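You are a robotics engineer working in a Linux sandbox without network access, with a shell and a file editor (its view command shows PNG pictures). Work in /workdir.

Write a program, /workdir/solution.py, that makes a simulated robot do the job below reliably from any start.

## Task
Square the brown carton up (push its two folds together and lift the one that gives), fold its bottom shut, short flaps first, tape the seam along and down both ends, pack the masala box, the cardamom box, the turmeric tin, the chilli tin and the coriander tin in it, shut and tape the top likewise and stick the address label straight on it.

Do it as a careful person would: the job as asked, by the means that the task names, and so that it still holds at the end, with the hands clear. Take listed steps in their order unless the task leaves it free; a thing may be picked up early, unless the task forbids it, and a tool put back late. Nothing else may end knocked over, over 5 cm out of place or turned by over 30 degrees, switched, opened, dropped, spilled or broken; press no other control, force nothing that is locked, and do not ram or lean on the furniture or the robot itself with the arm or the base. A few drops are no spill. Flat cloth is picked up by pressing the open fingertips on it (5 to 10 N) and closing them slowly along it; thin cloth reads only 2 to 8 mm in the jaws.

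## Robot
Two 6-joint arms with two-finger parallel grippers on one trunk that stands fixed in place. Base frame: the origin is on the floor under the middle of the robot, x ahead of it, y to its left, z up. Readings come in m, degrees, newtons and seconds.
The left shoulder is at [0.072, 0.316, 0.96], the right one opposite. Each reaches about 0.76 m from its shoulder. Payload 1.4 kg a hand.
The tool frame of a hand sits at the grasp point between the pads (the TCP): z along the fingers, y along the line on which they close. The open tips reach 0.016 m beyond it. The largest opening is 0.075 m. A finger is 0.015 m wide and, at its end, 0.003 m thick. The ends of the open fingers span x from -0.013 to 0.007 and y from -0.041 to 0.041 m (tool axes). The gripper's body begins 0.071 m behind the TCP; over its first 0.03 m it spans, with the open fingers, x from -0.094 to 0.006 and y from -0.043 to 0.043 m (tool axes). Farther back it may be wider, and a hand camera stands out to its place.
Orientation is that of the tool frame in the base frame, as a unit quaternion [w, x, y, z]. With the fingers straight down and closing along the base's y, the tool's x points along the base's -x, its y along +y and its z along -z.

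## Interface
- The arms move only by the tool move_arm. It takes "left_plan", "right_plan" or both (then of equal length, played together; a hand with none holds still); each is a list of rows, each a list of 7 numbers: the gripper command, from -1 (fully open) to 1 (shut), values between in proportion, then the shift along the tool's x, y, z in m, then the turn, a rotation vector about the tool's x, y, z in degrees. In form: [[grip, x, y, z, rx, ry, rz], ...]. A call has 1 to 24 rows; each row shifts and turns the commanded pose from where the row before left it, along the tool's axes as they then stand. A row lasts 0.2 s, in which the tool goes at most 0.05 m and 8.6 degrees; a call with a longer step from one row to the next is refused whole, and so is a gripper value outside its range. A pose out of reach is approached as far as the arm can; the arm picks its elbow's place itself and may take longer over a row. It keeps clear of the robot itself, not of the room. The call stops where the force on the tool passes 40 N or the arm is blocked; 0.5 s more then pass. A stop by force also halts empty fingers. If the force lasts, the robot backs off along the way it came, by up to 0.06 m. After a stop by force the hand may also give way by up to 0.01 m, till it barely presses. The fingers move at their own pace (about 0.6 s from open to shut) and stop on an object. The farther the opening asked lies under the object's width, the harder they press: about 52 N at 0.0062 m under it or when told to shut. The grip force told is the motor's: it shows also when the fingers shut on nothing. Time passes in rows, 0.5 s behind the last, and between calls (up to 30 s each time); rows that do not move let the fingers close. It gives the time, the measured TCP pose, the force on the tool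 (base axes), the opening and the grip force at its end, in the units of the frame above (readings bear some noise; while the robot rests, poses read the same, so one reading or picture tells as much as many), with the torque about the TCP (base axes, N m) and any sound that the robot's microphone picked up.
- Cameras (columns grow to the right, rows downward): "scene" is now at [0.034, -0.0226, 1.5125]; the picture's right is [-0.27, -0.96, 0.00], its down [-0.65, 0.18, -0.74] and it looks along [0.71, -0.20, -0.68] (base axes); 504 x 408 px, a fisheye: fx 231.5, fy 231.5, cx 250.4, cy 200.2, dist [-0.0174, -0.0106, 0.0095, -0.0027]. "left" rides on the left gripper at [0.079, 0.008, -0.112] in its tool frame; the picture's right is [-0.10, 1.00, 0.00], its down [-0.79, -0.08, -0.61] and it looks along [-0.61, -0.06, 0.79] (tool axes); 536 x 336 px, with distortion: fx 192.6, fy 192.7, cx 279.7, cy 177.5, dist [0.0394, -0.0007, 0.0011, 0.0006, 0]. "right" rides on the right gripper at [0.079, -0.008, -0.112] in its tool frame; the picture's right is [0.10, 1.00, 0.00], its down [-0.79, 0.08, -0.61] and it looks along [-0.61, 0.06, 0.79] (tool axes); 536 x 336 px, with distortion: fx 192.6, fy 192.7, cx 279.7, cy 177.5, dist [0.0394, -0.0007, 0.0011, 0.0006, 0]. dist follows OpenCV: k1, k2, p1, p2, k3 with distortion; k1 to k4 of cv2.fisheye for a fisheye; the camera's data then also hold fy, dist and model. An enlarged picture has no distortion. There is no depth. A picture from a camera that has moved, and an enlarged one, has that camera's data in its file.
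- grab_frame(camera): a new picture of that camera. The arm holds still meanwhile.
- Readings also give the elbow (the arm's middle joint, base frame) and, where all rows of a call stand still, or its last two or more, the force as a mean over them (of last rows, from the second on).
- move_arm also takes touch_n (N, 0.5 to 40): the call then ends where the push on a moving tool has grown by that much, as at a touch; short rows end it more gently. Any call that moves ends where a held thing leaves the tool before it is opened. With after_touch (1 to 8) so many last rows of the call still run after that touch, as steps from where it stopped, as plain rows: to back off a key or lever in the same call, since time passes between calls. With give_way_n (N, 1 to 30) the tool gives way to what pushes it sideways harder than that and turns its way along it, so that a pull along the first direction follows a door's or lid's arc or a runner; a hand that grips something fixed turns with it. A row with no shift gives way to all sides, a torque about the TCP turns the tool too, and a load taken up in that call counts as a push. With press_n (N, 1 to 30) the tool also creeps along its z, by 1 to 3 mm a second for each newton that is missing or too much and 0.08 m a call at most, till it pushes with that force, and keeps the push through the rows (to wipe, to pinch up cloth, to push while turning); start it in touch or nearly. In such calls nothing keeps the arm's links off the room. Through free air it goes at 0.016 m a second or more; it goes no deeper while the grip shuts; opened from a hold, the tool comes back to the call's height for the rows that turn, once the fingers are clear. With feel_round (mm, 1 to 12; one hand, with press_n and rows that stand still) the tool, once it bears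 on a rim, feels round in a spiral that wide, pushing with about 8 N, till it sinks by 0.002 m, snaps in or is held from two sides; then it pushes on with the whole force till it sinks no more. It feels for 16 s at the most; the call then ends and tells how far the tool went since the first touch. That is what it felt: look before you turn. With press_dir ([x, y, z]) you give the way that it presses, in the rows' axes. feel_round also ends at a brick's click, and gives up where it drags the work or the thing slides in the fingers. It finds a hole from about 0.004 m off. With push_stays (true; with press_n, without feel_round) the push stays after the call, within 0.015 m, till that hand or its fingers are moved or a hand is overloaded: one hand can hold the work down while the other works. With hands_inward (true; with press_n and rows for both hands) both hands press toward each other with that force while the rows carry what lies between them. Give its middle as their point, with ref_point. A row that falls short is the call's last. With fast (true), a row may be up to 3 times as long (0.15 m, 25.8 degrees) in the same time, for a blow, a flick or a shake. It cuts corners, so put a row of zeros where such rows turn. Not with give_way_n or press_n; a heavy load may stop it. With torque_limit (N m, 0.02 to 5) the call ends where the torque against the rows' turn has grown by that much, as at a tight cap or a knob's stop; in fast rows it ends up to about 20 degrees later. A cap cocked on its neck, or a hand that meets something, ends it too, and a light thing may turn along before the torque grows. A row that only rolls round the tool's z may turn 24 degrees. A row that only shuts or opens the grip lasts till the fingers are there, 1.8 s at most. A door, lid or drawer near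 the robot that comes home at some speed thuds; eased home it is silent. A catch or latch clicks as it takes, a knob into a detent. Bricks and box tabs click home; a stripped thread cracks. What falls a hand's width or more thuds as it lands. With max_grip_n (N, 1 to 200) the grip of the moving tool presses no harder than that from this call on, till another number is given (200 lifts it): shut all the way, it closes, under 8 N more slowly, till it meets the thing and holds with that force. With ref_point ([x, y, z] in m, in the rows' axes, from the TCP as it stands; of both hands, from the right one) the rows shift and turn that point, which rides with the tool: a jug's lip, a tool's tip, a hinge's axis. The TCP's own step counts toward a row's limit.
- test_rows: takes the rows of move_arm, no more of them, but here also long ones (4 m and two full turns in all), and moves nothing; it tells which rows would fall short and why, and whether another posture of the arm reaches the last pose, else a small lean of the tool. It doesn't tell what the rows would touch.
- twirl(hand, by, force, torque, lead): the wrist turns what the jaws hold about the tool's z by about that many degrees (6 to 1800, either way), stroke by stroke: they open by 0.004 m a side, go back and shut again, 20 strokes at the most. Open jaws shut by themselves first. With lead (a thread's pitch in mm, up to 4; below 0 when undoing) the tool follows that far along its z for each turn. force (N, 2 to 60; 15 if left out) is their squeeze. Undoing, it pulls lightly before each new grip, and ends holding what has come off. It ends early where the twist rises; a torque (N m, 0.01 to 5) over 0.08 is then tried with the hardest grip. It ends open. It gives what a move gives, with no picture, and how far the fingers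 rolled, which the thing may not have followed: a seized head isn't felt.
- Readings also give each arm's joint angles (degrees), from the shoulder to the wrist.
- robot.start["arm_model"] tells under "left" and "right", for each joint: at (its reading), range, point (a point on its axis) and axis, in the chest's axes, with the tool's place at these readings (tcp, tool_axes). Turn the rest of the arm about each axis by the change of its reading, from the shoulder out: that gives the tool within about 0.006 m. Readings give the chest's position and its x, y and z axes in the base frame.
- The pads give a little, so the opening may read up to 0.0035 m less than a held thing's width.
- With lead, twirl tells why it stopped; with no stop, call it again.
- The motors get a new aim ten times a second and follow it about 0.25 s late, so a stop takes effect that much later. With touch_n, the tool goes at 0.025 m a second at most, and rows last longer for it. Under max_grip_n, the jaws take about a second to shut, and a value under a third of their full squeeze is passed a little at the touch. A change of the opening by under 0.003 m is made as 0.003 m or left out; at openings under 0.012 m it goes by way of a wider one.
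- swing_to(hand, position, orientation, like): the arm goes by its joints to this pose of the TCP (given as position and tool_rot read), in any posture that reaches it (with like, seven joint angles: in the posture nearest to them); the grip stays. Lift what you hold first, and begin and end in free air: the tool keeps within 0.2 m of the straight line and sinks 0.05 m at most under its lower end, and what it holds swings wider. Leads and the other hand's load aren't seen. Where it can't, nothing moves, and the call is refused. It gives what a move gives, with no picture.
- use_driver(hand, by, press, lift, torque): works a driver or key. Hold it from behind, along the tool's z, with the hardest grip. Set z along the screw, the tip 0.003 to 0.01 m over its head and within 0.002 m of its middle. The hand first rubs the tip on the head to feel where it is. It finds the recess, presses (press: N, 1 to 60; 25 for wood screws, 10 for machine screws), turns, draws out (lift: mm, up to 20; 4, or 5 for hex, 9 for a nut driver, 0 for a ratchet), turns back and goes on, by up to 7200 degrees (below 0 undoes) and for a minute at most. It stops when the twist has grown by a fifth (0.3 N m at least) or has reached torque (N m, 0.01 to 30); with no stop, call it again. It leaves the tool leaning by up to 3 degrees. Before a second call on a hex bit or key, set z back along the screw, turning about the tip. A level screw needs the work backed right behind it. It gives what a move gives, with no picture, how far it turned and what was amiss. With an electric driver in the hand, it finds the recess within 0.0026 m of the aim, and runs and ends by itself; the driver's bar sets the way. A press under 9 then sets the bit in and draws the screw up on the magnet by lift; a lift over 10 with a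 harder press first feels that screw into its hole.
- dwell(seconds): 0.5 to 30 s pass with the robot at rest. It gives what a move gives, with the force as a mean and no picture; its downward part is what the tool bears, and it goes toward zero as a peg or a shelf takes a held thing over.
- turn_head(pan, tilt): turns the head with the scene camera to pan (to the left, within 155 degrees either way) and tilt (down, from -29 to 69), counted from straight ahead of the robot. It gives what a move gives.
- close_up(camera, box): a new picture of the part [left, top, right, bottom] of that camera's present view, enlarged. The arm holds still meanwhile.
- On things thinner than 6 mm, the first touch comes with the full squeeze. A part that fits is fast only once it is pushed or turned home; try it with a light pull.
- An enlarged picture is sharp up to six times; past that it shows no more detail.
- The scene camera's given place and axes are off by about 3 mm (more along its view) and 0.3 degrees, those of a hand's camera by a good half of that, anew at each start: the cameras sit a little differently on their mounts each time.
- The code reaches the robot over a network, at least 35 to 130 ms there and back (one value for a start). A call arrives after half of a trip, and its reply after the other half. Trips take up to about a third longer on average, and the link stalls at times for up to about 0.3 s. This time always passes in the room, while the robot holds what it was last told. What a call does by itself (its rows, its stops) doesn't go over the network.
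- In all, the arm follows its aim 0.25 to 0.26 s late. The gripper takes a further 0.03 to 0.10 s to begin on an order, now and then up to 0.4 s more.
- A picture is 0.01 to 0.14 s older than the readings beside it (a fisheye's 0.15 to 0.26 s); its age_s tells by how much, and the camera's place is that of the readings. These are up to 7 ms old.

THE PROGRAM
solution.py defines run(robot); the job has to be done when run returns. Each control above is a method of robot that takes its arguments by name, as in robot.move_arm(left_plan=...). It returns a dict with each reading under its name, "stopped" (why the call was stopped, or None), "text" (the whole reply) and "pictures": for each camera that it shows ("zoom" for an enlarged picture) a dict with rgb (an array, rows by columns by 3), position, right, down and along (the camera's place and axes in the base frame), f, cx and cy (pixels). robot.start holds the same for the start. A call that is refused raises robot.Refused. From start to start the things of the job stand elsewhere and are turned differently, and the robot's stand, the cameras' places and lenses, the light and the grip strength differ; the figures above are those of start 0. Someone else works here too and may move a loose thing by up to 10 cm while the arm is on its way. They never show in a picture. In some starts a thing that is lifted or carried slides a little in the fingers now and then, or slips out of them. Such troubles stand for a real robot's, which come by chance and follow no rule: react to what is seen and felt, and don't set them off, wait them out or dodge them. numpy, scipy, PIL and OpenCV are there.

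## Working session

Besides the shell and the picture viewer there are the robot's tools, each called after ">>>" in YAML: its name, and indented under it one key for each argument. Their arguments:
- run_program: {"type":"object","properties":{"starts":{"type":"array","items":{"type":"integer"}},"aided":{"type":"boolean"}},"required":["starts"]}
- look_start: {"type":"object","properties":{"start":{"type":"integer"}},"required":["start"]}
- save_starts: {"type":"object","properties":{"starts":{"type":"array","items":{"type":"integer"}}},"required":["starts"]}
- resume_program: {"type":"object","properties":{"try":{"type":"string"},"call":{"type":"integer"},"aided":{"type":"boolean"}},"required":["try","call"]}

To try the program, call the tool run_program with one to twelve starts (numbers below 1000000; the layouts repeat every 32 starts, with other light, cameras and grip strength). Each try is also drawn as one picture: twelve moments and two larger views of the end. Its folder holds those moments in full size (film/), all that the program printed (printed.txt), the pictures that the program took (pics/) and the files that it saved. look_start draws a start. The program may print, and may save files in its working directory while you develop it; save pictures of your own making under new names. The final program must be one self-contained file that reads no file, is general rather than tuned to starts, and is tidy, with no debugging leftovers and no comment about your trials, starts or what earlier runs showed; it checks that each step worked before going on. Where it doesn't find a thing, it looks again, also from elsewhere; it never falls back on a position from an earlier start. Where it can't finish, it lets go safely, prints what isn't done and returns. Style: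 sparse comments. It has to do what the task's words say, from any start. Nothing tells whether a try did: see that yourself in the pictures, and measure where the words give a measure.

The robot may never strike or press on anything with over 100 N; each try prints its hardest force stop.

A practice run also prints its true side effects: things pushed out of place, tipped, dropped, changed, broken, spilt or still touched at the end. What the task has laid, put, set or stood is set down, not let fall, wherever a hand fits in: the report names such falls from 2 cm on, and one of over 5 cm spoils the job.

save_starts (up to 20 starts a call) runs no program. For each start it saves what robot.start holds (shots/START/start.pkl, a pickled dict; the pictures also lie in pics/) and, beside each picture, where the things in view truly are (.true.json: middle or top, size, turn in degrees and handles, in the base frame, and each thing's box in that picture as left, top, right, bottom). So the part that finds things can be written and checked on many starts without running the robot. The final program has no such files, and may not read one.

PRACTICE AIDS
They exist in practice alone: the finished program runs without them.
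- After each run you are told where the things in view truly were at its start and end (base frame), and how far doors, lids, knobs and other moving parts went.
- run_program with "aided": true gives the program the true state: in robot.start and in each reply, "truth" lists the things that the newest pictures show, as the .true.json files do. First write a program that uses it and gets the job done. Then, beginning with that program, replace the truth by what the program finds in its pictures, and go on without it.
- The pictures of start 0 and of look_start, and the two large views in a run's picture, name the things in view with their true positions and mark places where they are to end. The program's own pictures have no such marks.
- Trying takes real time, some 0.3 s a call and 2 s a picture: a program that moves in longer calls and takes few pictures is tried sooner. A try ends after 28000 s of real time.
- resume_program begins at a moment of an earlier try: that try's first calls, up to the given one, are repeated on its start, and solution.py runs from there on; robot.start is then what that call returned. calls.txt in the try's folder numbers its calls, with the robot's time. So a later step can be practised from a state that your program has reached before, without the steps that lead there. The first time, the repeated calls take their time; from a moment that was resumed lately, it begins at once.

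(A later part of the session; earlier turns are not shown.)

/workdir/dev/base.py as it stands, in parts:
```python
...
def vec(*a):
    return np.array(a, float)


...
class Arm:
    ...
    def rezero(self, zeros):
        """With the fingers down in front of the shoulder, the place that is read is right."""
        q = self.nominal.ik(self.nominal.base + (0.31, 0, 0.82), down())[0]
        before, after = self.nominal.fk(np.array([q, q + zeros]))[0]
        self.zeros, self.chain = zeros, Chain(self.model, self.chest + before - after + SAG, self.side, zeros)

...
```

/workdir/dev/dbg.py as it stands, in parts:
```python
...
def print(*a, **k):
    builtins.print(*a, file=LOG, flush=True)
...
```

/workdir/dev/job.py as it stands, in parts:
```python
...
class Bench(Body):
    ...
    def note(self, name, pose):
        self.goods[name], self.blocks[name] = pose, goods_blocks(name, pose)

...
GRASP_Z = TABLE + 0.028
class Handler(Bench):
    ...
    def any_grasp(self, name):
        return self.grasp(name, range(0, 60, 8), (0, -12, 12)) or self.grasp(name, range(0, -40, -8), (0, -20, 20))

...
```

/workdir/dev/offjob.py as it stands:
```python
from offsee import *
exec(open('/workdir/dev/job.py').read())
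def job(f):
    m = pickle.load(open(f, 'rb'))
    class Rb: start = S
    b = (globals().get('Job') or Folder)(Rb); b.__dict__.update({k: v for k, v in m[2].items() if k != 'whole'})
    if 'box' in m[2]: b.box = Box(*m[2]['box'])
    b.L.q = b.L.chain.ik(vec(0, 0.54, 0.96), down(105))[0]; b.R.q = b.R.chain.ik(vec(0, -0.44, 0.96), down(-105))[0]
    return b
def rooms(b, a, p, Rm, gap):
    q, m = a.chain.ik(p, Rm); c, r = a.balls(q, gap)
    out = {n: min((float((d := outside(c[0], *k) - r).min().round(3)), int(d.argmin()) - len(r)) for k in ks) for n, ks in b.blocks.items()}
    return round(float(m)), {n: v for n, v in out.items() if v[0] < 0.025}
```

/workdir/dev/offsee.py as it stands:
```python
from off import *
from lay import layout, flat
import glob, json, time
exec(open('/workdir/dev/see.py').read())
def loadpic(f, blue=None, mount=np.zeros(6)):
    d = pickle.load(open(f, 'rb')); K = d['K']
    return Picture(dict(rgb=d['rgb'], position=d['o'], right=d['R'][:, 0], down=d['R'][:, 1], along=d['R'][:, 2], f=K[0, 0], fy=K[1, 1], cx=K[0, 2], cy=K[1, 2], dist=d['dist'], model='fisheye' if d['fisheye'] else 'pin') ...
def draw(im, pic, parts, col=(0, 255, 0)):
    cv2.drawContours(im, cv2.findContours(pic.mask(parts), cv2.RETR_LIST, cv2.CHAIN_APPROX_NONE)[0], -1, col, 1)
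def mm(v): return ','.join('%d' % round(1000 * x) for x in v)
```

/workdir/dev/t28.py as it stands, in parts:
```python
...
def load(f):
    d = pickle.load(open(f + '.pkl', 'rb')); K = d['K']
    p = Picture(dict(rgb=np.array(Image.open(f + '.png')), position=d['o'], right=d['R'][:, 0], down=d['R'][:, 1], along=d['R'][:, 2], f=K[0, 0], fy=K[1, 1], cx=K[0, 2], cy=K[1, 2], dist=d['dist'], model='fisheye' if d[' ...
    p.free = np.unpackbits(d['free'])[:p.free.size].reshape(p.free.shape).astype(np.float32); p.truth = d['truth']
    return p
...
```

>>> run_program:
  starts: [154,155,157,159,160,161,163,164,165,166,190,194]
  aided: true

```text
start 154: the program ran to its end; ended at 1495 s after 723 calls; force stops 0; side effects: none; picture: runs/150_start154/film.png
truly, at the start (base frame, m): brown carton middle [0.415, 0.025, 0.742], turned -90.0 degrees; masala box middle [0.545, 0.387, 0.758], turned -44.0 degrees; brown carton inside top [0.37, 0.025, 0.818], turned -90.0 degrees; cardamom box middle [0.6, 0.022, 0.758], turned 141.0 degrees; turmeric tin middle [0.444, 0.411, 0.76], turned 16.0 degrees; chilli tin middle [0.262, 0.298, 0.76], turned 51.0 degrees; coriander tin middle [0.486, 0.285, 0.76], turned -4.0 degrees; address label middle [0.405, -0.48, 0.815], turned -90.0 degrees; label feeder middle [0.431, -0.48, 0.777], turned -90.0 degrees; red tape gun middle [0.439, -0.331, 0.769], turned 2.0 degrees; brown carton right bottom flap middle [0.33, -0.16, 0.744], turned to -0.0 degrees (shut 90.0, open 0.0); brown carton right wall middle [0.415, -0.16, 0.744], turned to 2.0 degrees (shut 90.0, open 0.0); brown carton back bottom flap middle [0.326, -0.125, 0.751], turned to 0.0 degrees (shut 90.0, open 0.0); brown carton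 back wall middle [0.415, -0.125, 0.751], turned to 178.0 degrees (shut 90.0, open 0.0); brown carton back top flap middle [0.504, -0.125, 0.751], turned to 0.0 degrees (shut 90.0, open 0.0)
truly, at the end (base frame, m): brown carton middle [0.401, 0.06, 0.792], turned 33.0 degrees; coriander tin middle [0.429, -0.018, 0.766], turned 27.0 degrees; address label middle [0.453, -0.029, 0.845], turned -58.0 degrees
truly, parts that move: brown carton right bottom flap turns from 90 (shut) to 0 (open) degrees: -0 at the start, -0.5 to 172 on the way, 89.9 at the end; brown carton right wall turns from 90 (shut) to 0 (open) degrees: 2 at the start, 2 to 100.5 on the way, 87.5 at the end; brown carton back bottom flap turns from 90 (shut) to 0 (open) degrees: 0 at the start, -29.9 to 90.5 on the way, 90 at the end; brown carton back wall turns from 90 (shut) to 0 (open) degrees: 178 at the start, 45 to 178 on the way, 92.5 at the end; brown carton back top flap turns from 90 (shut) to 0 (open) degrees: 0 at the start, -81.6 to 90.3 on the way, 90.3 at the end; brown carton left bottom flap turns from 90 (shut) to 0 (open) degrees: 0 at the start, -0.6 to 172 on the way, 89.7 at the end; brown carton front bottom flap turns from 90 (shut) to 0 (open) degrees: 0 at the start, -3.8 to 90.4 on the way, 90 at the end; brown carton left wall turns from 90 (shut) to 0 (open) degrees: 2 at the start, 2 to 135 on the way, 87.5 at the end

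start 155: the program ran to its end; ended at 1591 s after 749 calls; force stops 0; side effects: none; picture: runs/150_start155/film.png
truly, at the start (base frame, m): masala box middle [0.559, 0.461, 0.758], turned 31.0 degrees; brown carton inside top [0.356, 0.107, 0.818], turned -96.0 degrees; cardamom box middle [0.526, 0.33, 0.758], turned 66.0 degrees; turmeric tin middle [0.38, 0.351, 0.76], turned 112.0 degrees; chilli tin middle [0.414, 0.541, 0.76], turned -5.0 degrees; coriander tin middle [0.428, 0.436, 0.76], turned 112.0 degrees; address label middle [0.413, -0.384, 0.815], turned -111.0 degrees; brown carton back bottom flap middle [0.295, -0.037, 0.751], turned to 0.0 degrees (shut 90.0, open 0.0); brown carton back wall middle [0.383, -0.047, 0.751], turned to 178.0 degrees (shut 90.0, open 0.0); brown carton front bottom flap middle [0.312, 0.112, 0.742], turned to 0.0 degrees (shut 90.0, open 0.0); brown carton left bottom flap middle [0.32, 0.147, 0.748], turned to 0.0 degrees (shut 90.0, open 0.0); brown carton left wall middle [0.404, 0.137, 0.748], turned to 2.0 degrees (shut 90.0, open 0.0); brown carton back top flap middle [0.471, -0.057, 0.751], turned to 0.0 degrees (shut 90.0, open 0.0); brown carton front top flap middle [0.488, 0.092, 0.742], turned to 0.0 degrees (shut 90.0, open 0.0); brown carton left top flap middle [0.488, 0.128, 0.748], turned to 0.0 degrees (shut 90.0, open 0.0); red tape gun middle [0.438, -0.231, 0.769], turned 2.0 degrees
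truly, at the end (base frame, m): brown carton middle [0.39, 0.073, 0.792], turned 33.0 degrees; coriander tin middle [0.413, -0.004, 0.767], turned 124.0 degrees; address label middle [0.449, -0.015, 0.845], turned -60.0 degrees
truly, parts that move: brown carton back bottom flap turns from 90 (shut) to 0 (open) degrees: 0 at the start, -25.8 to 90.5 on the way, 90 at the end; brown carton back wall turns from 90 (shut) to 0 (open) degrees: 178 at the start, 45 to 178 on the way, 92.6 at the end; brown carton front bottom flap turns from 90 (shut) to 0 (open) degrees: 0 at the start, -4.1 to 90.5 on the way, 90 at the end; brown carton left bottom flap turns from 90 (shut) to 0 (open) degrees: 0 at the start, 0 to 172 on the way, 89.7 at the end; brown carton left wall turns from 90 (shut) to 0 (open) degrees: 2 at the start, 2 to 102 on the way, 87.4 at the end; brown carton back top flap turns from 90 (shut) to 0 (open) degrees: 0 at the start, -81.7 to 90.3 on the way, 90.2 at the end; brown carton front top flap turns from 90 (shut) to 0 (open) degrees: 0 at the start, -72.5 to 90.3 on the way, 90.3 at the end; brown carton left top flap turns from 90 (shut) to 0 (open) degrees: 0 at the start, -77.6 to 118 on the way, 90 at the end

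start 157: the program ran to its end; ended at 1579 s after 775 calls; force stops 0; side effects: none; picture: runs/150_start157/film.png
truly, at the start (base frame, m): brown carton middle [0.298, 0.12, 0.742], turned -76.0 degrees; masala box middle [0.3, 0.31, 0.758], turned 92.0 degrees; brown carton inside top [0.255, 0.109, 0.818], turned -76.0 degrees; cardamom box middle [0.491, 0.519, 0.758], turned 115.0 degrees; turmeric tin middle [0.254, 0.464, 0.76], turned -127.0 degrees; chilli tin middle [0.347, 0.406, 0.76], turned 68.0 degrees; coriander tin middle [0.534, 0.29, 0.76], turned -107.0 degrees; address label middle [0.29, -0.395, 0.815], turned -110.0 degrees; brown carton back bottom flap middle [0.249, -0.047, 0.751], turned to 0.0 degrees (shut 90.0, open 0.0); brown carton back wall middle [0.335, -0.025, 0.751], turned to 178.0 degrees (shut 90.0, open 0.0); brown carton front bottom flap middle [0.212, 0.098, 0.742], turned to 0.0 degrees (shut 90.0, open 0.0); brown carton back top flap middle [0.421, -0.003, 0.751], turned to 0.0 degrees (shut 90.0, open 0.0); brown carton left bottom flap middle [0.207, 0.133, 0.748], turned to 0.0 degrees (shut 90.0, open 0.0); brown carton left wall middle [0.289, 0.154, 0.748], turned to 2.0 degrees (shut 90.0, open 0.0); brown carton front top flap middle [0.384, 0.142, 0.742], turned to 0.0 degrees (shut 90.0, open 0.0); brown carton left top flap middle [0.372, 0.175, 0.748], turned to 0.0 degrees (shut 90.0, open 0.0)
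truly, at the end (base frame, m): brown carton middle [0.403, 0.068, 0.792], turned 33.0 degrees; coriander tin middle [0.428, -0.005, 0.766], turned -87.0 degrees; address label middle [0.457, -0.027, 0.845], turned -57.0 degrees; label feeder middle [0.315, -0.403, 0.777], turned -110.0 degrees
truly, parts that move: brown carton back bottom flap turns from 90 (shut) to 0 (open) degrees: 0 at the start, -24 to 90.5 on the way, 90 at the end; brown carton back wall turns from 90 (shut) to 0 (open) degrees: 178 at the start, 45 to 178 on the way, 92.5 at the end; brown carton front bottom flap turns from 90 (shut) to 0 (open) degrees: 0 at the start, -4.4 to 90.5 on the way, 90 at the end; brown carton back top flap turns from 90 (shut) to 0 (open) degrees: 0 at the start, -77.8 to 90.3 on the way, 90.3 at the end; brown carton left bottom flap turns from 90 (shut) to 0 (open) degrees: 0 at the start, 0 to 172 on the way, 89.7 at the end; brown carton left wall turns from 90 (shut) to 0 (open) degrees: 2 at the start, 2 to 108.5 on the way, 87.5 at the end; brown carton front top flap turns from 90 (shut) to 0 (open) degrees: 0 at the start, -71.7 to 90.3 on the way, 90.3 at the end; brown carton left top flap turns from 90 (shut) to 0 (open) degrees: 0 at the start, -76.9 to 112.2 on the way, 90 at the end

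start 159: the program ran to its end; ended at 1366 s after 686 calls; force stops 0; side effects: none; picture: runs/150_start159/film.png
truly, at the start (base frame, m): masala box middle [0.59, 0.315, 0.758], turned 6.0 degrees; brown carton inside top [0.395, 0.124, 0.818], turned -95.0 degrees; cardamom box middle [0.351, 0.406, 0.758], turned -150.0 degrees; turmeric tin middle [0.683, 0.197, 0.76], turned 160.0 degrees; chilli tin middle [0.461, 0.328, 0.76], turned 172.0 degrees; coriander tin middle [0.496, 0.436, 0.76], turned 145.0 degrees; address label middle [0.439, -0.518, 0.815], turned -77.0 degrees; brown carton back bottom flap middle [0.337, -0.021, 0.751], turned to 0.0 degrees (shut 90.0, open 0.0); brown carton back wall middle [0.425, -0.029, 0.751], turned to 178.0 degrees (shut 90.0, open 0.0); brown carton front bottom flap middle [0.351, 0.128, 0.742], turned to 0.0 degrees (shut 90.0, open 0.0); brown carton left bottom flap middle [0.358, 0.163, 0.748], turned to 0.0 degrees (shut 90.0, open 0.0); brown carton back top flap middle [0.514, -0.038, 0.751], turned to 0.0 degrees (shut 90.0, open 0.0); brown carton left wall middle [0.443, 0.155, 0.748], turned to 2.0 degrees (shut 90.0, open 0.0); brown carton front top flap middle [0.528, 0.112, 0.742], turned to 0.0 degrees (shut 90.0, open 0.0); brown carton left top flap middle [0.527, 0.147, 0.748], turned to 0.0 degrees (shut 90.0, open 0.0); red tape gun middle [0.488, -0.331, 0.769], turned 2.0 degrees
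truly, at the end (base frame, m): brown carton middle [0.397, 0.06, 0.792], turned 35.0 degrees; coriander tin middle [0.423, -0.02, 0.767], turned 161.0 degrees; address label middle [0.454, -0.024, 0.845], turned -56.0 degrees
truly, parts that move: brown carton back bottom flap turns from 90 (shut) to 0 (open) degrees: 0 at the start, -31.1 to 90.5 on the way, 90 at the end; brown carton back wall turns from 90 (shut) to 0 (open) degrees: 178 at the start, 45 to 178 on the way, 92.5 at the end; brown carton front bottom flap turns from 90 (shut) to 0 (open) degrees: 0 at the start, -5.1 to 90.5 on the way, 90 at the end; brown carton left bottom flap turns from 90 (shut) to 0 (open) degrees: 0 at the start, 0 to 172 on the way, 89.7 at the end; brown carton back top flap turns from 90 (shut) to 0 (open) degrees: 0 at the start, -82.6 to 90.2 on the way, 90.2 at the end; brown carton left wall turns from 90 (shut) to 0 (open) degrees: 2 at the start, 2 to 135 on the way, 87.5 at the end; brown carton front top flap turns from 90 (shut) to 0 (open) degrees: 0 at the start, -75.7 to 90.3 on the way, 90.2 at the end; brown carton left top flap turns from 90 (shut) to 0 (open) degrees: 0 at the start, -74.7 to 115.6 on the way, 89.9 at the end

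start 160: the program ran to its end; ended at 1652 s after 825 calls; force stops 0; side effects: none; picture: runs/150_start160/film.png
truly, at the start (base frame, m): masala box middle [0.46, 0.426, 0.758], turned 59.0 degrees; brown carton inside top [0.485, 0.128, 0.818], turned -104.0 degrees; cardamom box middle [0.586, 0.473, 0.758], turned -104.0 degrees; turmeric tin middle [0.677, 0.32, 0.76], turned 44.0 degrees; chilli tin middle [0.341, 0.356, 0.76], turned -115.0 degrees; coriander tin middle [0.684, 0.105, 0.76], turned -145.0 degrees; address label middle [0.406, -0.443, 0.815], turned -112.0 degrees; label feeder middle [0.431, -0.453, 0.777], turned -112.0 degrees; red tape gun middle [0.539, -0.281, 0.769], turned 2.0 degrees; brown carton right bottom flap middle [0.401, -0.041, 0.744], turned to -0.0 degrees (shut 90.0, open 0.0); brown carton right wall middle [0.484, -0.062, 0.744], turned to 2.0 degrees (shut 90.0, open 0.0)
truly, at the end (base frame, m): brown carton middle [0.415, 0.064, 0.792], turned 33.0 degrees; coriander tin middle [0.441, -0.007, 0.766], turned -96.0 degrees; address label middle [0.47, -0.023, 0.845], turned -60.0 degrees
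truly, parts that move: brown carton right bottom flap turns from 90 (shut) to 0 (open) degrees: -0 at the start, -0.7 to 172 on the way, 89.9 at the end; brown carton right wall turns from 90 (shut) to 0 (open) degrees: 2 at the start, 2 to 135 on the way, 87.5 at the end; brown carton front bottom flap turns from 90 (shut) to 0 (open) degrees: 0 at the start, -5 to 90.5 on the way, 90 at the end; brown carton left bottom flap turns from 90 (shut) to 0 (open) degrees: 0 at the start, 0 to 172 on the way, 89.7 at the end; brown carton back bottom flap turns from 90 (shut) to 0 (open) degrees: 0 at the start, -14.1 to 90.5 on the way, 90 at the end; brown carton left wall turns from 90 (shut) to 0 (open) degrees: 2 at the start, 2 to 106.4 on the way, 87.5 at the end; brown carton back wall turns from 90 (shut) to 0 (open) degrees: 178 at the start, 45 to 178 on the way, 92.5 at the end; brown carton left top flap turns from 90 (shut) to 0 (open) degrees: 0 at the start, -75.2 to 117.2 on the way, 89.9 at the end

start 161: the program ran to its end; ended at 1526 s after 722 calls; force stops 0; side effects: none; picture: runs/150_start161/film.png
truly, at the start (base frame, m): brown carton middle [0.353, 0.114, 0.742], turned -67.0 degrees; masala box middle [0.6, 0.451, 0.758], turned 135.0 degrees; brown carton inside top [0.312, 0.096, 0.818], turned -67.0 degrees; cardamom box middle [0.317, 0.455, 0.758], turned -159.0 degrees; turmeric tin middle [0.443, 0.369, 0.76], turned 114.0 degrees; chilli tin middle [0.361, 0.55, 0.76], turned -108.0 degrees; coriander tin middle [0.413, 0.284, 0.76], turned -9.0 degrees; address label middle [0.345, -0.41, 0.815], turned -82.0 degrees; label feeder middle [0.371, -0.406, 0.777], turned -82.0 degrees; red tape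 gun middle [0.439, -0.231, 0.769], turned 2.0 degrees; brown carton right bottom flap middle [0.347, -0.09, 0.744], turned to -0.0 degrees (shut 90.0, open 0.0); brown carton back bottom flap middle [0.33, -0.059, 0.751], turned to 0.0 degrees (shut 90.0, open 0.0); brown carton left top flap middle [0.418, 0.179, 0.748], turned to 0.0 degrees (shut 90.0, open 0.0); brown carton left wall middle [0.34, 0.146, 0.748], turned to 2.0 degrees (shut 90.0, open 0.0); brown carton right wall middle [0.426, -0.057, 0.744], turned to 2.0 degrees (shut 90.0, open 0.0); brown carton left bottom flap middle [0.262, 0.113, 0.748], turned to 0.0 degrees (shut 90.0, open 0.0)
truly, at the end (base frame, m): brown carton middle [0.393, 0.053, 0.792], turned 34.0 degrees; coriander tin middle [0.415, -0.028, 0.767], turned 26.0 degrees; address label middle [0.447, -0.032, 0.845], turned -57.0 degrees; label feeder middle [0.371, -0.406, 0.777], turned -82.0 degrees
truly, parts that move: brown carton right bottom flap turns from 90 (shut) to 0 (open) degrees: -0 at the start, -0.2 to 172 on the way, 89.9 at the end; brown carton back bottom flap turns from 90 (shut) to 0 (open) degrees: 0 at the start, -31.8 to 90.5 on the way, 90 at the end; brown carton left top flap turns from 90 (shut) to 0 (open) degrees: 0 at the start, -72.3 to 110.9 on the way, 90 at the end; brown carton left wall turns from 90 (shut) to 0 (open) degrees: 2 at the start, 2 to 103.5 on the way, 87.6 at the end; brown carton right wall turns from 90 (shut) to 0 (open) degrees: 2 at the start, 2 to 135 on the way, 87.6 at the end; brown carton left bottom flap turns from 90 (shut) to 0 (open) degrees: 0 at the start, 0 to 172 on the way, 89.7 at the end; brown carton back wall turns from 90 (shut) to 0 (open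) degrees: 178 at the start, 45 to 178 on the way, 92.4 at the end; brown carton back top flap turns from 90 (shut) to 0 (open) degrees: 0 at the start, -79.5 to 90.3 on the way, 90.3 at the end

start 163: the program ran to its end; ended at 1567 s after 762 calls; force stops 0; side effects: none; picture: runs/150_start163/film.png
truly, at the start (base frame, m): brown carton middle [0.424, 0.126, 0.742], turned -91.0 degrees; masala box middle [0.315, 0.299, 0.758], turned -98.0 degrees; brown carton inside top [0.379, 0.127, 0.818], turned -91.0 degrees; cardamom box middle [0.584, 0.362, 0.758], turned 14.0 degrees; turmeric tin middle [0.396, 0.35, 0.76], turned -86.0 degrees; chilli tin middle [0.507, 0.467, 0.76], turned 75.0 degrees; coriander tin middle [0.622, 0.484, 0.76], turned -100.0 degrees; address label middle [0.494, -0.416, 0.815], turned -95.0 degrees; brown carton back bottom flap middle [0.332, -0.022, 0.751], turned to 0.0 degrees (shut 90.0, open 0.0); brown carton back wall middle [0.421, -0.024, 0.751], turned to 178.0 degrees (shut 90.0, open 0.0); brown carton front bottom flap middle [0.335, 0.128, 0.742], turned to 0.0 degrees (shut 90.0, open 0.0); brown carton left bottom flap middle [0.34, 0.163, 0.748], turned to 0.0 degrees (shut 90.0, open 0.0); brown carton left wall middle [0.425, 0.161, 0.748], turned to 2.0 degrees (shut 90.0, open 0.0); brown carton back top flap middle [0.51, -0.026, 0.751], turned to 0.0 degrees (shut 90.0, open 0.0); brown carton front top flap middle [0.513, 0.124, 0.742], turned to 0.0 degrees (shut 90.0, open 0.0); brown carton left top flap middle [0.509, 0.159, 0.748], turned to 0.0 degrees (shut 90.0, open 0.0)
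truly, at the end (base frame, m): brown carton middle [0.408, 0.073, 0.792], turned 26.0 degrees; coriander tin middle [0.423, -0.007, 0.766], turned -96.0 degrees; address label middle [0.45, -0.019, 0.845], turned -66.0 degrees
truly, parts that move: brown carton back bottom flap turns from 90 (shut) to 0 (open) degrees: 0 at the start, -31.2 to 90.5 on the way, 90 at the end; brown carton back wall turns from 90 (shut) to 0 (open) degrees: 178 at the start, 45 to 178 on the way, 92.6 at the end; brown carton front bottom flap turns from 90 (shut) to 0 (open) degrees: 0 at the start, -4.5 to 90.5 on the way, 90 at the end; brown carton left bottom flap turns from 90 (shut) to 0 (open) degrees: 0 at the start, 0 to 172 on the way, 89.7 at the end; brown carton left wall turns from 90 (shut) to 0 (open) degrees: 2 at the start, 2 to 109.4 on the way, 87.4 at the end; brown carton back top flap turns from 90 (shut) to 0 (open) degrees: 0 at the start, -82.1 to 90.3 on the way, 90.3 at the end; brown carton front top flap turns from 90 (shut) to 0 (open) degrees: 0 at the start, -75.8 to 90.3 on the way, 90.2 at the end; brown carton left top flap turns from 90 (shut) to 0 (open) degrees: 0 at the start, -77.8 to 115.9 on the way, 89.9 at the end

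start 164: the program ran to its end; ended at 1459 s after 723 calls; force stops 7, the hardest at 53 N; side effects: none; picture: runs/150_start164/film.png
truly, at the start (base frame, m): brown carton middle [0.415, 0.075, 0.742], turned -90.0 degrees; masala box middle [0.519, 0.409, 0.758], turned 13.0 degrees; brown carton inside top [0.37, 0.075, 0.818], turned -90.0 degrees; cardamom box middle [0.475, 0.239, 0.758], turned 13.0 degrees; turmeric tin middle [0.418, 0.329, 0.76], turned 102.0 degrees; chilli tin middle [0.416, 0.47, 0.76], turned 54.0 degrees; coriander tin middle [0.642, 0.329, 0.76], turned -43.0 degrees; address label middle [0.405, -0.43, 0.815], turned -90.0 degrees; brown carton back bottom flap middle [0.326, -0.075, 0.751], turned to 0.0 degrees (shut 90.0, open 0.0); brown carton front bottom flap middle [0.326, 0.075, 0.742], turned to 0.0 degrees (shut 90.0, open 0.0); brown carton back wall middle [0.415, -0.075, 0.751], turned to 178.0 degrees (shut 90.0, open 0.0); brown carton left bottom flap middle [0.33, 0.11, 0.748], turned to 0.0 degrees (shut 90.0, open 0.0); brown carton left wall middle [0.415, 0.11, 0.748], turned to 2.0 degrees (shut 90.0, open 0.0); brown carton back top flap middle [0.504, -0.075, 0.751], turned to 0.0 degrees (shut 90.0, open 0.0); brown carton front top flap middle [0.504, 0.075, 0.742], turned to 0.0 degrees (shut 90.0, open 0.0); brown carton left top flap middle [0.5, 0.11, 0.748], turned to 0.0 degrees (shut 90.0, open 0.0)
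truly, at the end (base frame, m): brown carton middle [0.474, 0.057, 0.792], turned -26.0 degrees; coriander tin middle [0.422, -0.005, 0.766], turned -70.0 degrees; address label middle [0.405, -0.43, 0.815], turned -90.0 degrees
truly, parts that move: brown carton back bottom flap turns from 90 (shut) to 0 (open) degrees: 0 at the start, -29.3 to 90.5 on the way, 90 at the end; brown carton front bottom flap turns from 90 (shut) to 0 (open) degrees: 0 at the start, -6 to 90.4 on the way, 90 at the end; brown carton back wall turns from 90 (shut) to 0 (open) degrees: 178 at the start, 45 to 178 on the way, 92.5 at the end; brown carton left bottom flap turns from 90 (shut) to 0 (open) degrees: 0 at the start, 0 to 172 on the way, 89.7 at the end; brown carton left wall turns from 90 (shut) to 0 (open) degrees: 2 at the start, 2 to 135 on the way, 87.5 at the end; brown carton back top flap turns from 90 (shut) to 0 (open) degrees: 0 at the start, -78.9 to 90.3 on the way, 90.3 at the end; brown carton front top flap turns from 90 (shut) to 0 (open) degrees: 0 at the start, -76.1 to 90.3 on the way, 90.3 at the end; brown carton left top flap turns from 90 (shut) to 0 (open) degrees: 0 at the start, -74.2 to 111.7 on the way, 90 at the end
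FAILED return_gun the tape gun is not in its place

start 165: the program ran to its end; ended at 1466 s after 728 calls; force stops 0; side effects: none; picture: runs/150_start165/film.png
truly, at the start (base frame, m): brown carton middle [0.434, 0.035, 0.742], turned -76.0 degrees; masala box middle [0.543, 0.263, 0.758], turned 146.0 degrees; brown carton inside top [0.391, 0.025, 0.818], turned -76.0 degrees; cardamom box middle [0.637, 0.371, 0.758], turned -158.0 degrees; turmeric tin middle [0.398, 0.257, 0.76], turned 32.0 degrees; chilli tin middle [0.363, 0.367, 0.76], turned 143.0 degrees; coriander tin middle [0.716, 0.237, 0.76], turned -154.0 degrees; address label middle [0.404, -0.446, 0.815], turned -85.0 degrees; brown carton front bottom flap middle [0.348, 0.015, 0.742], turned to 0.0 degrees (shut 90.0, open 0.0); brown carton left bottom flap middle [0.344, 0.05, 0.748], turned to 0.0 degrees (shut 90.0, open 0.0); brown carton back bottom flap middle [0.383, -0.131, 0.751], turned to 0.0 degrees (shut 90.0, open 0.0); brown carton left wall middle [0.426, 0.07, 0.748], turned to 2.0 degrees (shut 90.0, open 0.0); brown carton back wall middle [0.469, -0.11, 0.751], turned to 178.0 degrees (shut 90.0, open 0.0); brown carton left top flap middle [0.509, 0.089, 0.748], turned to 0.0 degrees (shut 90.0, open 0.0); brown carton front top flap middle [0.521, 0.056, 0.742], turned to 0.0 degrees (shut 90.0, open 0.0); brown carton back top flap middle [0.556, -0.09, 0.751], turned to 0.0 degrees (shut 90.0, open 0.0)
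truly, at the end (base frame, m): brown carton middle [0.4, 0.062, 0.792], turned 34.0 degrees; coriander tin middle [0.423, -0.016, 0.767], turned -114.0 degrees; address label middle [0.456, -0.021, 0.845], turned -57.0 degrees
truly, parts that move: brown carton front bottom flap turns from 90 (shut) to 0 (open) degrees: 0 at the start, -6 to 90.5 on the way, 90 at the end; brown carton left bottom flap turns from 90 (shut) to 0 (open) degrees: 0 at the start, 0 to 172 on the way, 89.7 at the end; brown carton back bottom flap turns from 90 (shut) to 0 (open) degrees: 0 at the start, -31.3 to 90.5 on the way, 90 at the end; brown carton left wall turns from 90 (shut) to 0 (open) degrees: 2 at the start, 2 to 135 on the way, 87.6 at the end; brown carton back wall turns from 90 (shut) to 0 (open) degrees: 178 at the start, 45 to 178 on the way, 92.4 at the end; brown carton left top flap turns from 90 (shut) to 0 (open) degrees: 0 at the start, -81.6 to 114.1 on the way, 90 at the end; brown carton front top flap turns from 90 (shut) to 0 (open) degrees: 0 at the start, -77.2 to 90.3 on the way, 90.3 at the end; brown carton back top flap turns from 90 (shut) to 0 (open) degrees: 0 at the start, -81.8 to 90.3 on the way, 90.3 at the end

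start 166: the program ran to its end; ended at 1437 s after 709 calls; force stops 0; side effects: none; picture: runs/150_start166/film.png
truly, at the start (base frame, m): brown carton middle [0.405, -0.033, 0.742], turned -95.0 degrees; masala box middle [0.421, 0.157, 0.758], turned -46.0 degrees; brown carton inside top [0.36, -0.029, 0.818], turned -95.0 degrees; cardamom box middle [0.546, 0.301, 0.758], turned 69.0 degrees; turmeric tin middle [0.3, 0.215, 0.76], turned 57.0 degrees; chilli tin middle [0.431, 0.343, 0.76], turned -167.0 degrees; coriander tin middle [0.564, 0.181, 0.76], turned -154.0 degrees; brown carton back bottom flap middle [0.302, -0.174, 0.751], turned to 0.0 degrees (shut 90.0, open 0.0); brown carton front bottom flap middle [0.316, -0.025, 0.742], turned to 0.0 degrees (shut 90.0, open 0.0); brown carton left bottom flap middle [0.324, 0.01, 0.748], turned to 0.0 degrees (shut 90.0, open 0.0); brown carton back wall middle [0.391, -0.183, 0.751], turned to 178.0 degrees (shut 90.0, open 0.0); brown carton left wall middle [0.408, 0.002, 0.748], turned to 2.0 degrees (shut 90.0, open 0.0); brown carton back top flap middle [0.479, -0.191, 0.751], turned to 0.0 degrees (shut 90.0, open 0.0); brown carton front top flap middle [0.493, -0.042, 0.742], turned to 0.0 degrees (shut 90.0, open 0.0); brown carton left top flap middle [0.493, -0.006, 0.748], turned to 0.0 degrees (shut 90.0, open 0.0); red tape gun middle [0.388, -0.381, 0.769], turned 2.0 degrees
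truly, at the end (base frame, m): brown carton middle [0.4, 0.055, 0.792], turned 32.0 degrees; coriander tin middle [0.42, -0.018, 0.766], turned 161.0 degrees; address label middle [0.462, -0.033, 0.845], turned -58.0 degrees; red tape gun middle [0.392, -0.381, 0.769], turned 3.0 degrees
truly, parts that move: brown carton back bottom flap turns from 90 (shut) to 0 (open) degrees: 0 at the start, -29 to 90.6 on the way, 90 at the end; brown carton front bottom flap turns from 90 (shut) to 0 (open) degrees: 0 at the start, -4.3 to 90.6 on the way, 90 at the end; brown carton left bottom flap turns from 90 (shut) to 0 (open) degrees: 0 at the start, 0 to 172 on the way, 89.7 at the end; brown carton back wall turns from 90 (shut) to 0 (open) degrees: 178 at the start, 45 to 178 on the way, 92.6 at the end; brown carton left wall turns from 90 (shut) to 0 (open) degrees: 2 at the start, 2 to 135 on the way, 87.4 at the end; brown carton back top flap turns from 90 (shut) to 0 (open) degrees: 0 at the start, -76.7 to 90.3 on the way, 90.3 at the end; brown carton front top flap turns from 90 (shut) to 0 (open) degrees: 0 at the start, -75.8 to 90.3 on the way, 90.3 at the end; brown carton left top flap turns from 90 (shut) to 0 (open) degrees: 0 at the start, -76.8 to 113 on the way, 90 at the end

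start 190: the program ran to its end; ended at 279 s after 131 calls; force stops 0; side effects: none; picture: runs/150_start190/film.png
truly, at the start (base frame, m): brown carton middle [0.389, 0.026, 0.742], turned -97.0 degrees; masala box middle [0.334, 0.298, 0.758], turned 66.0 degrees; brown carton inside top [0.345, 0.032, 0.818], turned -97.0 degrees; cardamom box middle [0.471, 0.217, 0.758], turned -150.0 degrees; turmeric tin middle [0.208, 0.276, 0.76], turned 87.0 degrees; chilli tin middle [0.461, 0.321, 0.76], turned -12.0 degrees; coriander tin middle [0.597, 0.047, 0.76], turned 166.0 degrees; address label middle [0.24, -0.48, 0.815], turned -97.0 degrees; label feeder middle [0.265, -0.483, 0.777], turned -97.0 degrees; red tape gun middle [0.388, -0.331, 0.769], turned 2.0 degrees; brown carton left bottom flap middle [0.309, 0.072, 0.748], turned to 0.0 degrees (shut 90.0, open 0.0); brown carton left wall middle [0.393, 0.061, 0.748], turned to 2.0 degrees (shut 90.0, open 0.0); brown carton front bottom flap middle [0.301, 0.037, 0.742], turned to 0.0 degrees (shut 90.0, open 0.0); brown carton left top flap middle [0.478, 0.05, 0.748], turned to 0.0 degrees (shut 90.0, open 0.0); brown carton front top flap middle [0.477, 0.015, 0.742], turned to 0.0 degrees (shut 90.0, open 0.0); brown carton right bottom flap middle [0.281, -0.147, 0.744], turned to -0.0 degrees (shut 90.0, open 0.0)
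truly, at the end (base frame, m): masala box middle [0.337, 0.386, 0.758], turned 16.0 degrees; brown carton inside top [0.345, 0.032, 0.818], turned -97.0 degrees; cardamom box middle [0.471, 0.217, 0.758], turned -150.0 degrees; turmeric tin middle [0.208, 0.276, 0.76], turned 87.0 degrees; chilli tin middle [0.459, 0.373, 0.76], turned -5.0 degrees; coriander tin middle [0.597, 0.047, 0.76], turned 166.0 degrees; address label middle [0.24, -0.48, 0.815], turned -97.0 degrees; label feeder middle [0.265, -0.483, 0.777], turned -97.0 degrees
truly, parts that move: brown carton left bottom flap turns from 90 (shut) to 0 (open) degrees: 0 at the start, 0 to 0 on the way, 0 at the end; brown carton left wall turns from 90 (shut) to 0 (open) degrees: 2 at the start, 2 to 2 on the way, 2 at the end; brown carton front bottom flap turns from 90 (shut) to 0 (open) degrees: 0 at the start, 0 to 0 on the way, 0 at the end; brown carton left top flap turns from 90 (shut) to 0 (open) degrees: 0 at the start, 0 to 0 on the way, 0 at the end; brown carton front top flap turns from 90 (shut) to 0 (open) degrees: 0 at the start, 0 to 0 on the way, 0 at the end; brown carton right bottom flap turns from 90 (shut) to 0 (open) degrees: -0 at the start, -0 to -0 on the way, -0 at the end; brown carton right wall turns from 90 (shut) to 0 (open) degrees: 2 at the start, 2 to 2 on the way, 2 at the end; brown carton right top flap turns from 90 (shut) to 0 (open) degrees: -0 at the start, -0 to -0 on the way, -0 at the end
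FAILED square the goods could not be moved out of the way

start 194: the program ran to its end; ended at 1548 s after 742 calls; force stops 0; side effects: none; picture: runs/150_start194/film.png
truly, at the start (base frame, m): masala box middle [0.378, 0.426, 0.758], turned -6.0 degrees; brown carton inside top [0.456, 0.168, 0.818], turned -120.0 degrees; cardamom box middle [0.659, 0.379, 0.758], turned -106.0 degrees; turmeric tin middle [0.619, 0.585, 0.76], turned 94.0 degrees; chilli tin middle [0.512, 0.554, 0.76], turned -97.0 degrees; coriander tin middle [0.548, 0.383, 0.76], turned 50.0 degrees; address label middle [0.397, -0.371, 0.815], turned -89.0 degrees; label feeder middle [0.423, -0.37, 0.777], turned -89.0 degrees; red tape gun middle [0.488, -0.181, 0.769], turned 2.0 degrees; brown carton right top flap middle [0.477, -0.057, 0.744], turned to -0.0 degrees (shut 90.0, open 0.0); brown carton right wall middle [0.403, -0.016, 0.744], turned to 2.0 degrees (shut 90.0, open 0.0); brown carton back top flap middle [0.498, -0.029, 0.751], turned to 0.0 degrees (shut 90.0, open 0.0); brown carton right bottom flap middle [0.33, 0.027, 0.744], turned to -0.0 degrees (shut 90.0, open 0.0); brown carton back wall middle [0.421, 0.015, 0.751], turned to 178.0 degrees (shut 90.0, open 0.0)
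truly, at the end (base frame, m): brown carton middle [0.401, 0.076, 0.792], turned 34.0 degrees; coriander tin middle [0.427, 0.005, 0.766], turned -2.0 degrees; address label middle [0.458, -0.011, 0.845], turned -56.0 degrees
truly, parts that move: brown carton right top flap turns from 90 (shut) to 0 (open) degrees: -0 at the start, -79.4 to 118.4 on the way, 90 at the end; brown carton right wall turns from 90 (shut) to 0 (open) degrees: 2 at the start, 2 to 135 on the way, 87.5 at the end; brown carton back top flap turns from 90 (shut) to 0 (open) degrees: 0 at the start, -80.8 to 90.3 on the way, 90.3 at the end; brown carton right bottom flap turns from 90 (shut) to 0 (open) degrees: -0 at the start, -0.2 to 172 on the way, 89.9 at the end; brown carton back wall turns from 90 (shut) to 0 (open) degrees: 178 at the start, 45 to 178 on the way, 92.5 at the end; brown carton back bottom flap turns from 90 (shut) to 0 (open) degrees: 0 at the start, -34.5 to 90.5 on the way, 90 at the end; brown carton front bottom flap turns from 90 (shut) to 0 (open) degrees: 0 at the start, -3.2 to 90.5 on the way, 90 at the end; brown carton left bottom flap turns from 90 (shut) to 0 (open) degrees: 0 at the start, 0 to 172 on the way, 89.7 at the end
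```

```bash
cd /workdir; ./lg2 150 190 table 70 | cut -c1-200; echo; ./lg2 150 164 tape_seam2 60 | cut -c1-200
```

```text
table 0.193 [-0.748 0.652] [ 0.672 -0.132 0.316] [-2.1 -1.1 -1.7 -3.8 -2.9 -0.1]
seen coriander tin 604,49 0,0 err 7,2 14.0 
seen flat 380,-49 -7 err 0,-1 0.2 None
seen flat 380,-49 -7 err 0,-1 0.2 None
zeros left [-0.58 0.09 0.07 0.91 0. 5.14] [-0.2 0.3 -0.3 0.3 1.7 5.2] 201 0.76
seen flat 381,-49 -7 err 1,0 0.0 None
zeros right [-0.02 -0.08 0.02 0.6 2.41 -0.65] [-0.2 0.6 -0.3 -0.1 1. -1.7] 200 0.82
== survey @28 t=56 cpu=7
seen flat 380,-49 -7 err 1,-1 0.1 None
 [t=100.5] left hand out of reach, approached as far as the arm can: row 3 (row 3: the arm would meet the robot's body; short by 0.005 m and 0.0 degrees)
UPSET left hand out of reach, approached as far as the arm can
seen cardamom box 477,220 30,0 err 6,3 0.4 
seen coriander tin 604,49 0,0 err 7,2 14.0 
 [t=119.2] left hand out of reach, approached as far as the arm can: row 2 (row 2: the arm would meet the robot's body; short by 0.01 m and 0.0 degrees)
UPSET left hand out of reach, approached as far as the arm can
seen chilli tin 464,379 0,0 err 5,6 5.0 
seen coriander tin 604,49 0,0 err 7,2 14.0 
 [t=138.1] left hand out of reach, approached as far as the arm can: row 3 (row 3: the arm would meet the robot's body; short by 0.014 m and 0.0 degrees)
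UPSET left hand out of reach, approached as far as the arm can
seen chilli tin 463,379 0,0 err 4,6 5.0 
seen coriander tin 604,49 0,0 err 7,2 14.0 
 [t=156.7] left hand out of reach, approached as far as the arm can: row 2 (row 2: the arm would meet the robot's body; short by 0.005 m and 0.0 degrees)
UPSET left hand out of reach, approached as far as the arm can
seen chilli tin 464,379 0,0 err 5,6 5.0 
seen coriander tin 604,49 0,0 err 7,2 14.0 
 [t=175.5] left hand out of reach, approached as far as the arm can: row 3 (row 3: the arm would meet the robot's body; short by 0.014 m and 0.0 degrees)
UPSET left hand out of reach, approached as far as the arm can
seen chilli tin 463,379 0,0 err 4,6 5.0 
seen coriander tin 605,49 0,0 err 8,2 14.0 
 [t=194.6] left hand out of reach, approached as far as the arm can: row 3 (row 3: the arm would meet the robot's body; short by 0.014 m and 0.0 degrees)
UPSET left hand out of reach, approached as far as the arm can
seen coriander tin 605,49 0,0 err 8,2 14.0 
 [t=213.3] left hand out of reach, approached as far as the arm can: row 3 (row 3: the arm would meet the robot's body; short by 0.014 m and 0.0 degrees)
UPSET left hand out of reach, approached as far as the arm can
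seen chilli tin 464,379 0,0 err 5,6 5.0 
seen coriander tin 605,49 0,0 err 8,2 14.0 
 [t=232.1] left hand out of reach, approached as far as the arm can: row 3 (row 3: the arm would meet the robot's body; short by 0.013 m and 0.0 degrees)
UPSET left hand out of reach, approached as far as the arm can
seen chilli tin 464,379 0,0 err 5,6 5.0 
seen coriander tin 603,49 0,0 err 6,2 14.0 
 [t=250.9] left hand out of reach, approached as far as the arm can: row 2 (row 2: the arm would meet the robot's body; short by 0.003 m and 0.0 degrees)
UPSET left hand out of reach, approached as far as the arm can
seen chilli tin 463,379 0,0 err 4,6 5.0 
seen coriander tin 604,49 0,0 err 7,2 14.0 
 [t=270.1] left hand out of reach, approached as far as the arm can: row 3 (row 3: the arm would meet the robot's body; short by 0.014 m and 0.0 degrees)
UPSET left hand out of reach, approached as far as the arm can
seen masala box 339,392 16,0 err 2,6 0.3 
seen coriander tin 605,49 0,0 err 8,2 14.0 
FAILED square the goods could not be moved out of the way

== tape_seam2 @629 t=1273 cpu=89
gun move [ 0.375 -0.213 324.575] [ 0.434 -0.279 2.3 ] 0 1.0 1.0
gun hover (([-1., -2., 0.]), (0.0))
 gun r t1284 295,-180,766 e -1,0,0 F 1,1,3 gap 21.8
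 [t=1290.0] STOP stopped in row 4 (right hand): the held thing left the tool
UPSET move_gun stopped in row 4 (right hand): the held thing left the tool; the commanded pose is now the measured one
AGAIN the tape gun is not in its place
gun move [ 0.428 -0.31 22.95 ] [ 0.434 -0.279 2.3 ] 42 -1.05 0.34
gun hover (([ 1., -4., 0.]), (-0.8))
 [t=1307.6] STOP stopped in row 4 (right hand): the force on the tool passed its limit at 51 N 
UPSET move_gun stopped in row 4 (right hand): the force on the tool passed its limit at 51 N 
AGAIN the tape gun is not in its place
gun move [ 0.428 -0.31 23.3 ] [ 0.434 -0.279 2.3 ] 42 -1.05 0.31
gun hover (([ 1., -2., -0.]), (-1.1))
 [t=1331.1] STOP stopped in row 4 (right hand): the force on the tool passed its limit at 53 N 
UPSET move_gun stopped in row 4 (right hand): the force on the tool passed its limit at 53 N 
AGAIN the tape gun is not in its place
gun move [ 0.428 -0.31 23.3 ] [ 0.434 -0.279 2.3 ] 42 -1.05 0.32
gun hover (([ 2., -4., -0.]), (-1.6))
 [t=1353.2] STOP stopped in row 3 (right hand): the force on the tool passed its limit at 50 N 
UPSET move_gun stopped in row 3 (right hand): the force on the tool passed its limit at 50 N 
AGAIN the tape gun is not in its place
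gun move [ 0.428 -0.31 23.3 ] [ 0.434 -0.279 2.3 ] 42 -1.05 0.31
gun hover (([ 2., -4., -0.]), (-1.8))
 [t=1376.0] STOP stopped in row 4 (right hand): the force on the tool passed its limit at 49 N 
UPSET move_gun stopped in row 4 (right hand): the force on the tool passed its limit at 49 N 
AGAIN the tape gun is not in its place
gun move [ 0.428 -0.31 23.3 ] [ 0.434 -0.279 2.3 ] 42 -1.05 0.32
gun hover (([ 2., -3., -0.]), (-1.1))
 [t=1399.6] STOP stopped in row 4 (right hand): the force on the tool passed its limit at 49 N 
UPSET move_gun stopped in row 4 (right hand): the force on the tool passed its limit at 49 N 
AGAIN the tape gun is not in its place
gun move [ 0.428 -0.31 23.3 ] [ 0.434 -0.279 2.3 ] 42 -1.05 0.31
gun hover (([ 2., -3., -0.]), (-0.9))
 [t=1422.6] STOP stopped in row 4 (right hand): the force on the tool passed its limit at 50 N 
UPSET move_gun stopped in row 4 (right hand): the force on the tool passed its limit at 50 N 
AGAIN the tape gun is not in its place
gun move [ 0.427 -0.31 23.275] [ 0.434 -0.279 2.3 ] 42 -1.05 0.26
gun hover (([ 1., -3., 0.]), (-1.8))
 [t=1447.0] STOP stopped in row 4 (right hand): the force on the tool passed its limit at 50 N 
UPSET move_gun stopped in row 4 (right hand): the force on the tool passed its limit at 50 N 
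AGAIN the tape gun is not in its place
FAILED return_gun the tape gun is not in its place
 T: bc 474,57/-26
```

```bash
cd /workdir; ./sm2 150 | cut -c1-170 | grep -v "164\|190" | head -70
```

```text
## 150_start154 =tape_seam@316; POSTURE upside down; =tape_seam2@636; UPSET move_gun 1 (right hand): the held thing left the tool; AGAIN the tape gun is not in its place;
## 150_start155 UPSET the cardamom box was missed; =shut_bottom@281; TIGHT route right [ 0.036 -0.01 -0.01 ] take_gun; =stick_label@749
## 150_start157 UPSET 2 (left hand): the held thing left the tool; UPSET 4 (left hand): the held thing left the tool; =spread_flaps@442; UPSET pack_one the turmeric tin w
## 150_start159 =stick_label@686
## 150_start160 =shut_bottom@244; AGAIN the seam is not taped; =pack@602; AGAIN moved; =stick_label@825
## 150_start161 =spread_flaps@401; UPSET pack_one 1 (left hand): the held thing left the tool; AGAIN the chilli tin is not in the carton; =stick_label@722
## 150_start163 =spread_flaps@409; [t=1026.9] heard: thud; UPSET pack_one 6 (left hand): the held thing left the tool; AGAIN the chilli tin is not in the carton; =stick_l
## 150_start165 =stick_label@728
## 150_start166 UPSET the cardamom box has been moved; =tape_seam2@629; [t=1305.4] right hand out of reach, : row 1 (row 1: the arm can't take that pose from this posture
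## 150_start194 =stick_label@742
```

```bash
cd /workdir/dev; grep -v "^seen" ../runs/150_start190/log.txt | sed -n 4,22p | cut -c1-200; grep -h "hover\|grip" ../runs/140_start158/log.txt | head -14; grep -h "meet the robot" ../runs/1[345]*/log.txt | sed 's/.*\] //' | cut -c1-30 | sort | uniq -c; grep -l "meet the robot" ../runs/1[345]*/log.txt; cat > t98.py <<'EOF'
from offjob import *
b = job('/workdir/runs/150_start190/mark_028_survey.pkl')
m = pickle.load(open('/workdir/runs/150_start190/mark_028_survey.pkl', 'rb'))
b.L.rezero(m[3][0]['zeros'])
b.note('masala box', vec(0.337, 0.386, 16, 0)); b.note('chilli tin', vec(0.459, 0.373, 0, 0))
print(b.goods)
R, pitch = b.any_grasp('turmeric tin'); p = vec(*b.goods['turmeric tin'][:2], GRASP_Z)
print(R.round(2), pitch, p)
for h in (0.055, 0.04, 0.027, 0.014, 0): print(h, rooms(b, b.L, p + h * Z, R, 0.075))
EOF
python3 t98.py
```

```text
== survey @28 t=56 cpu=7
hover chilli tin 0 -2 8 0
   grip l t67 464,321,768 e 0,-1,0 F -2,0,1 gap 52.6
   put l t72 461,375,768 e -2,0,4 F 4,1,7 gap 52.6
hover masala box 0 3 8 -1
   grip l t84 338,302,767 e 4,-1,-1 F -1,-1,1 gap 46.9
   put l t91 339,388,768 e -4,-2,3 F -2,1,5 gap 46.9
hover turmeric tin 0 -4 4 0
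   [t=100.5] left hand out of reach, approached as far as the arm can: row 3 (row 3: the arm would meet the robot's body; short by 0.005 m and 0.0 degrees)
UPSET left hand out of reach, approached as far as the arm can
hover turmeric tin 0 -4 4 0
   [t=119.2] left hand out of reach, approached as far as the arm can: row 2 (row 2: the arm would meet the robot's body; short by 0.01 m and 0.0 degrees)
UPSET left hand out of reach, approached as far as the arm can
hover turmeric tin 0 -4 4 0
   [t=138.1] left hand out of reach, approached as far as the arm can: row 3 (row 3: the arm would meet the robot's body; short by 0.014 m and 0.0 degrees)
UPSET left hand out of reach, approached as far as the arm can
hover turmeric tin 0 -4 4 0
   [t=156.7] left hand out of reach, approached as far as the arm can: row 2 (row 2: the arm would meet the robot's body; short by 0.005 m and 0.0 degrees)
UPSET left hand out of reach, approached as far as the arm can
hover chilli tin 0 0 2 0
   grip l t68 461,323,771 e -1,0,3 F 0,0,2 gap 52.5
hover chilli tin 0 0 3 0
   grip l t87 465,327,767 e 1,-1,-1 F -1,0,1 gap 52.2
hover masala box 0 4 5 -1
   grip l t105 333,303,767 e 2,0,-1 F -1,0,1 gap 46.9
hover turmeric tin 0 -4 4 0
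hover turmeric tin 0 -3 3 0
hover turmeric tin 0 9 9 0
hover turmeric tin -24 -2 2 0
   grip l t177 208,276,768 e 2,-1,0 F -1,1,2 gap 52.4
hover cardamom box 0 1 2 -1
   grip l t198 472,219,769 e 2,1,1 F -1,0,1 gap 46.9
hover coriander tin 32 -3 4 0
     19 left hand out of reach, approa
     19 right hand out of reach, appro
../runs/137_start125/log.txt
../runs/140_start134/log.txt
../runs/140_start158/log.txt
../runs/142_start136/log.txt
../runs/148_start142/log.txt
../runs/148_start153/log.txt
../runs/150_start190/log.txt
{'masala box': array([ 0.337,  0.386, 16.   ,  0.   ]), 'cardamom box': array([ 0.474,  0.219, 30.75 ,  0.   ]), 'turmeric tin': array([0.208, 0.278, 0.   , 0.   ]), 'chilli tin': array([0.459, 0.373, 0.   , 0.   ]), 'coriander tin': array([0.604, 0.049, 0.   , 0.   ])}
[[-0.59  0.79 -0.17]
 [ 0.81  0.58 -0.12]
 [ 0.   -0.21 -0.98]] 0 [0.208 0.278 0.768]
0.055 (31, {'trunk': (0.007, -71), 'turmeric tin': (0.022, -108)})
0.04 (29, {'trunk': (0.007, -71), 'turmeric tin': (0.009, -108)})
0.027 (28, {'trunk': (0.007, -71), 'turmeric tin': (0.008, -108)})
0.014 (27, {'table': (0.02, -108), 'trunk': (0.003, -22), 'turmeric tin': (0.008, -108)})
0 (26, {'table': (0.006, -108), 'trunk': (0.001, -22), 'turmeric tin': (0.008, -108)})
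```

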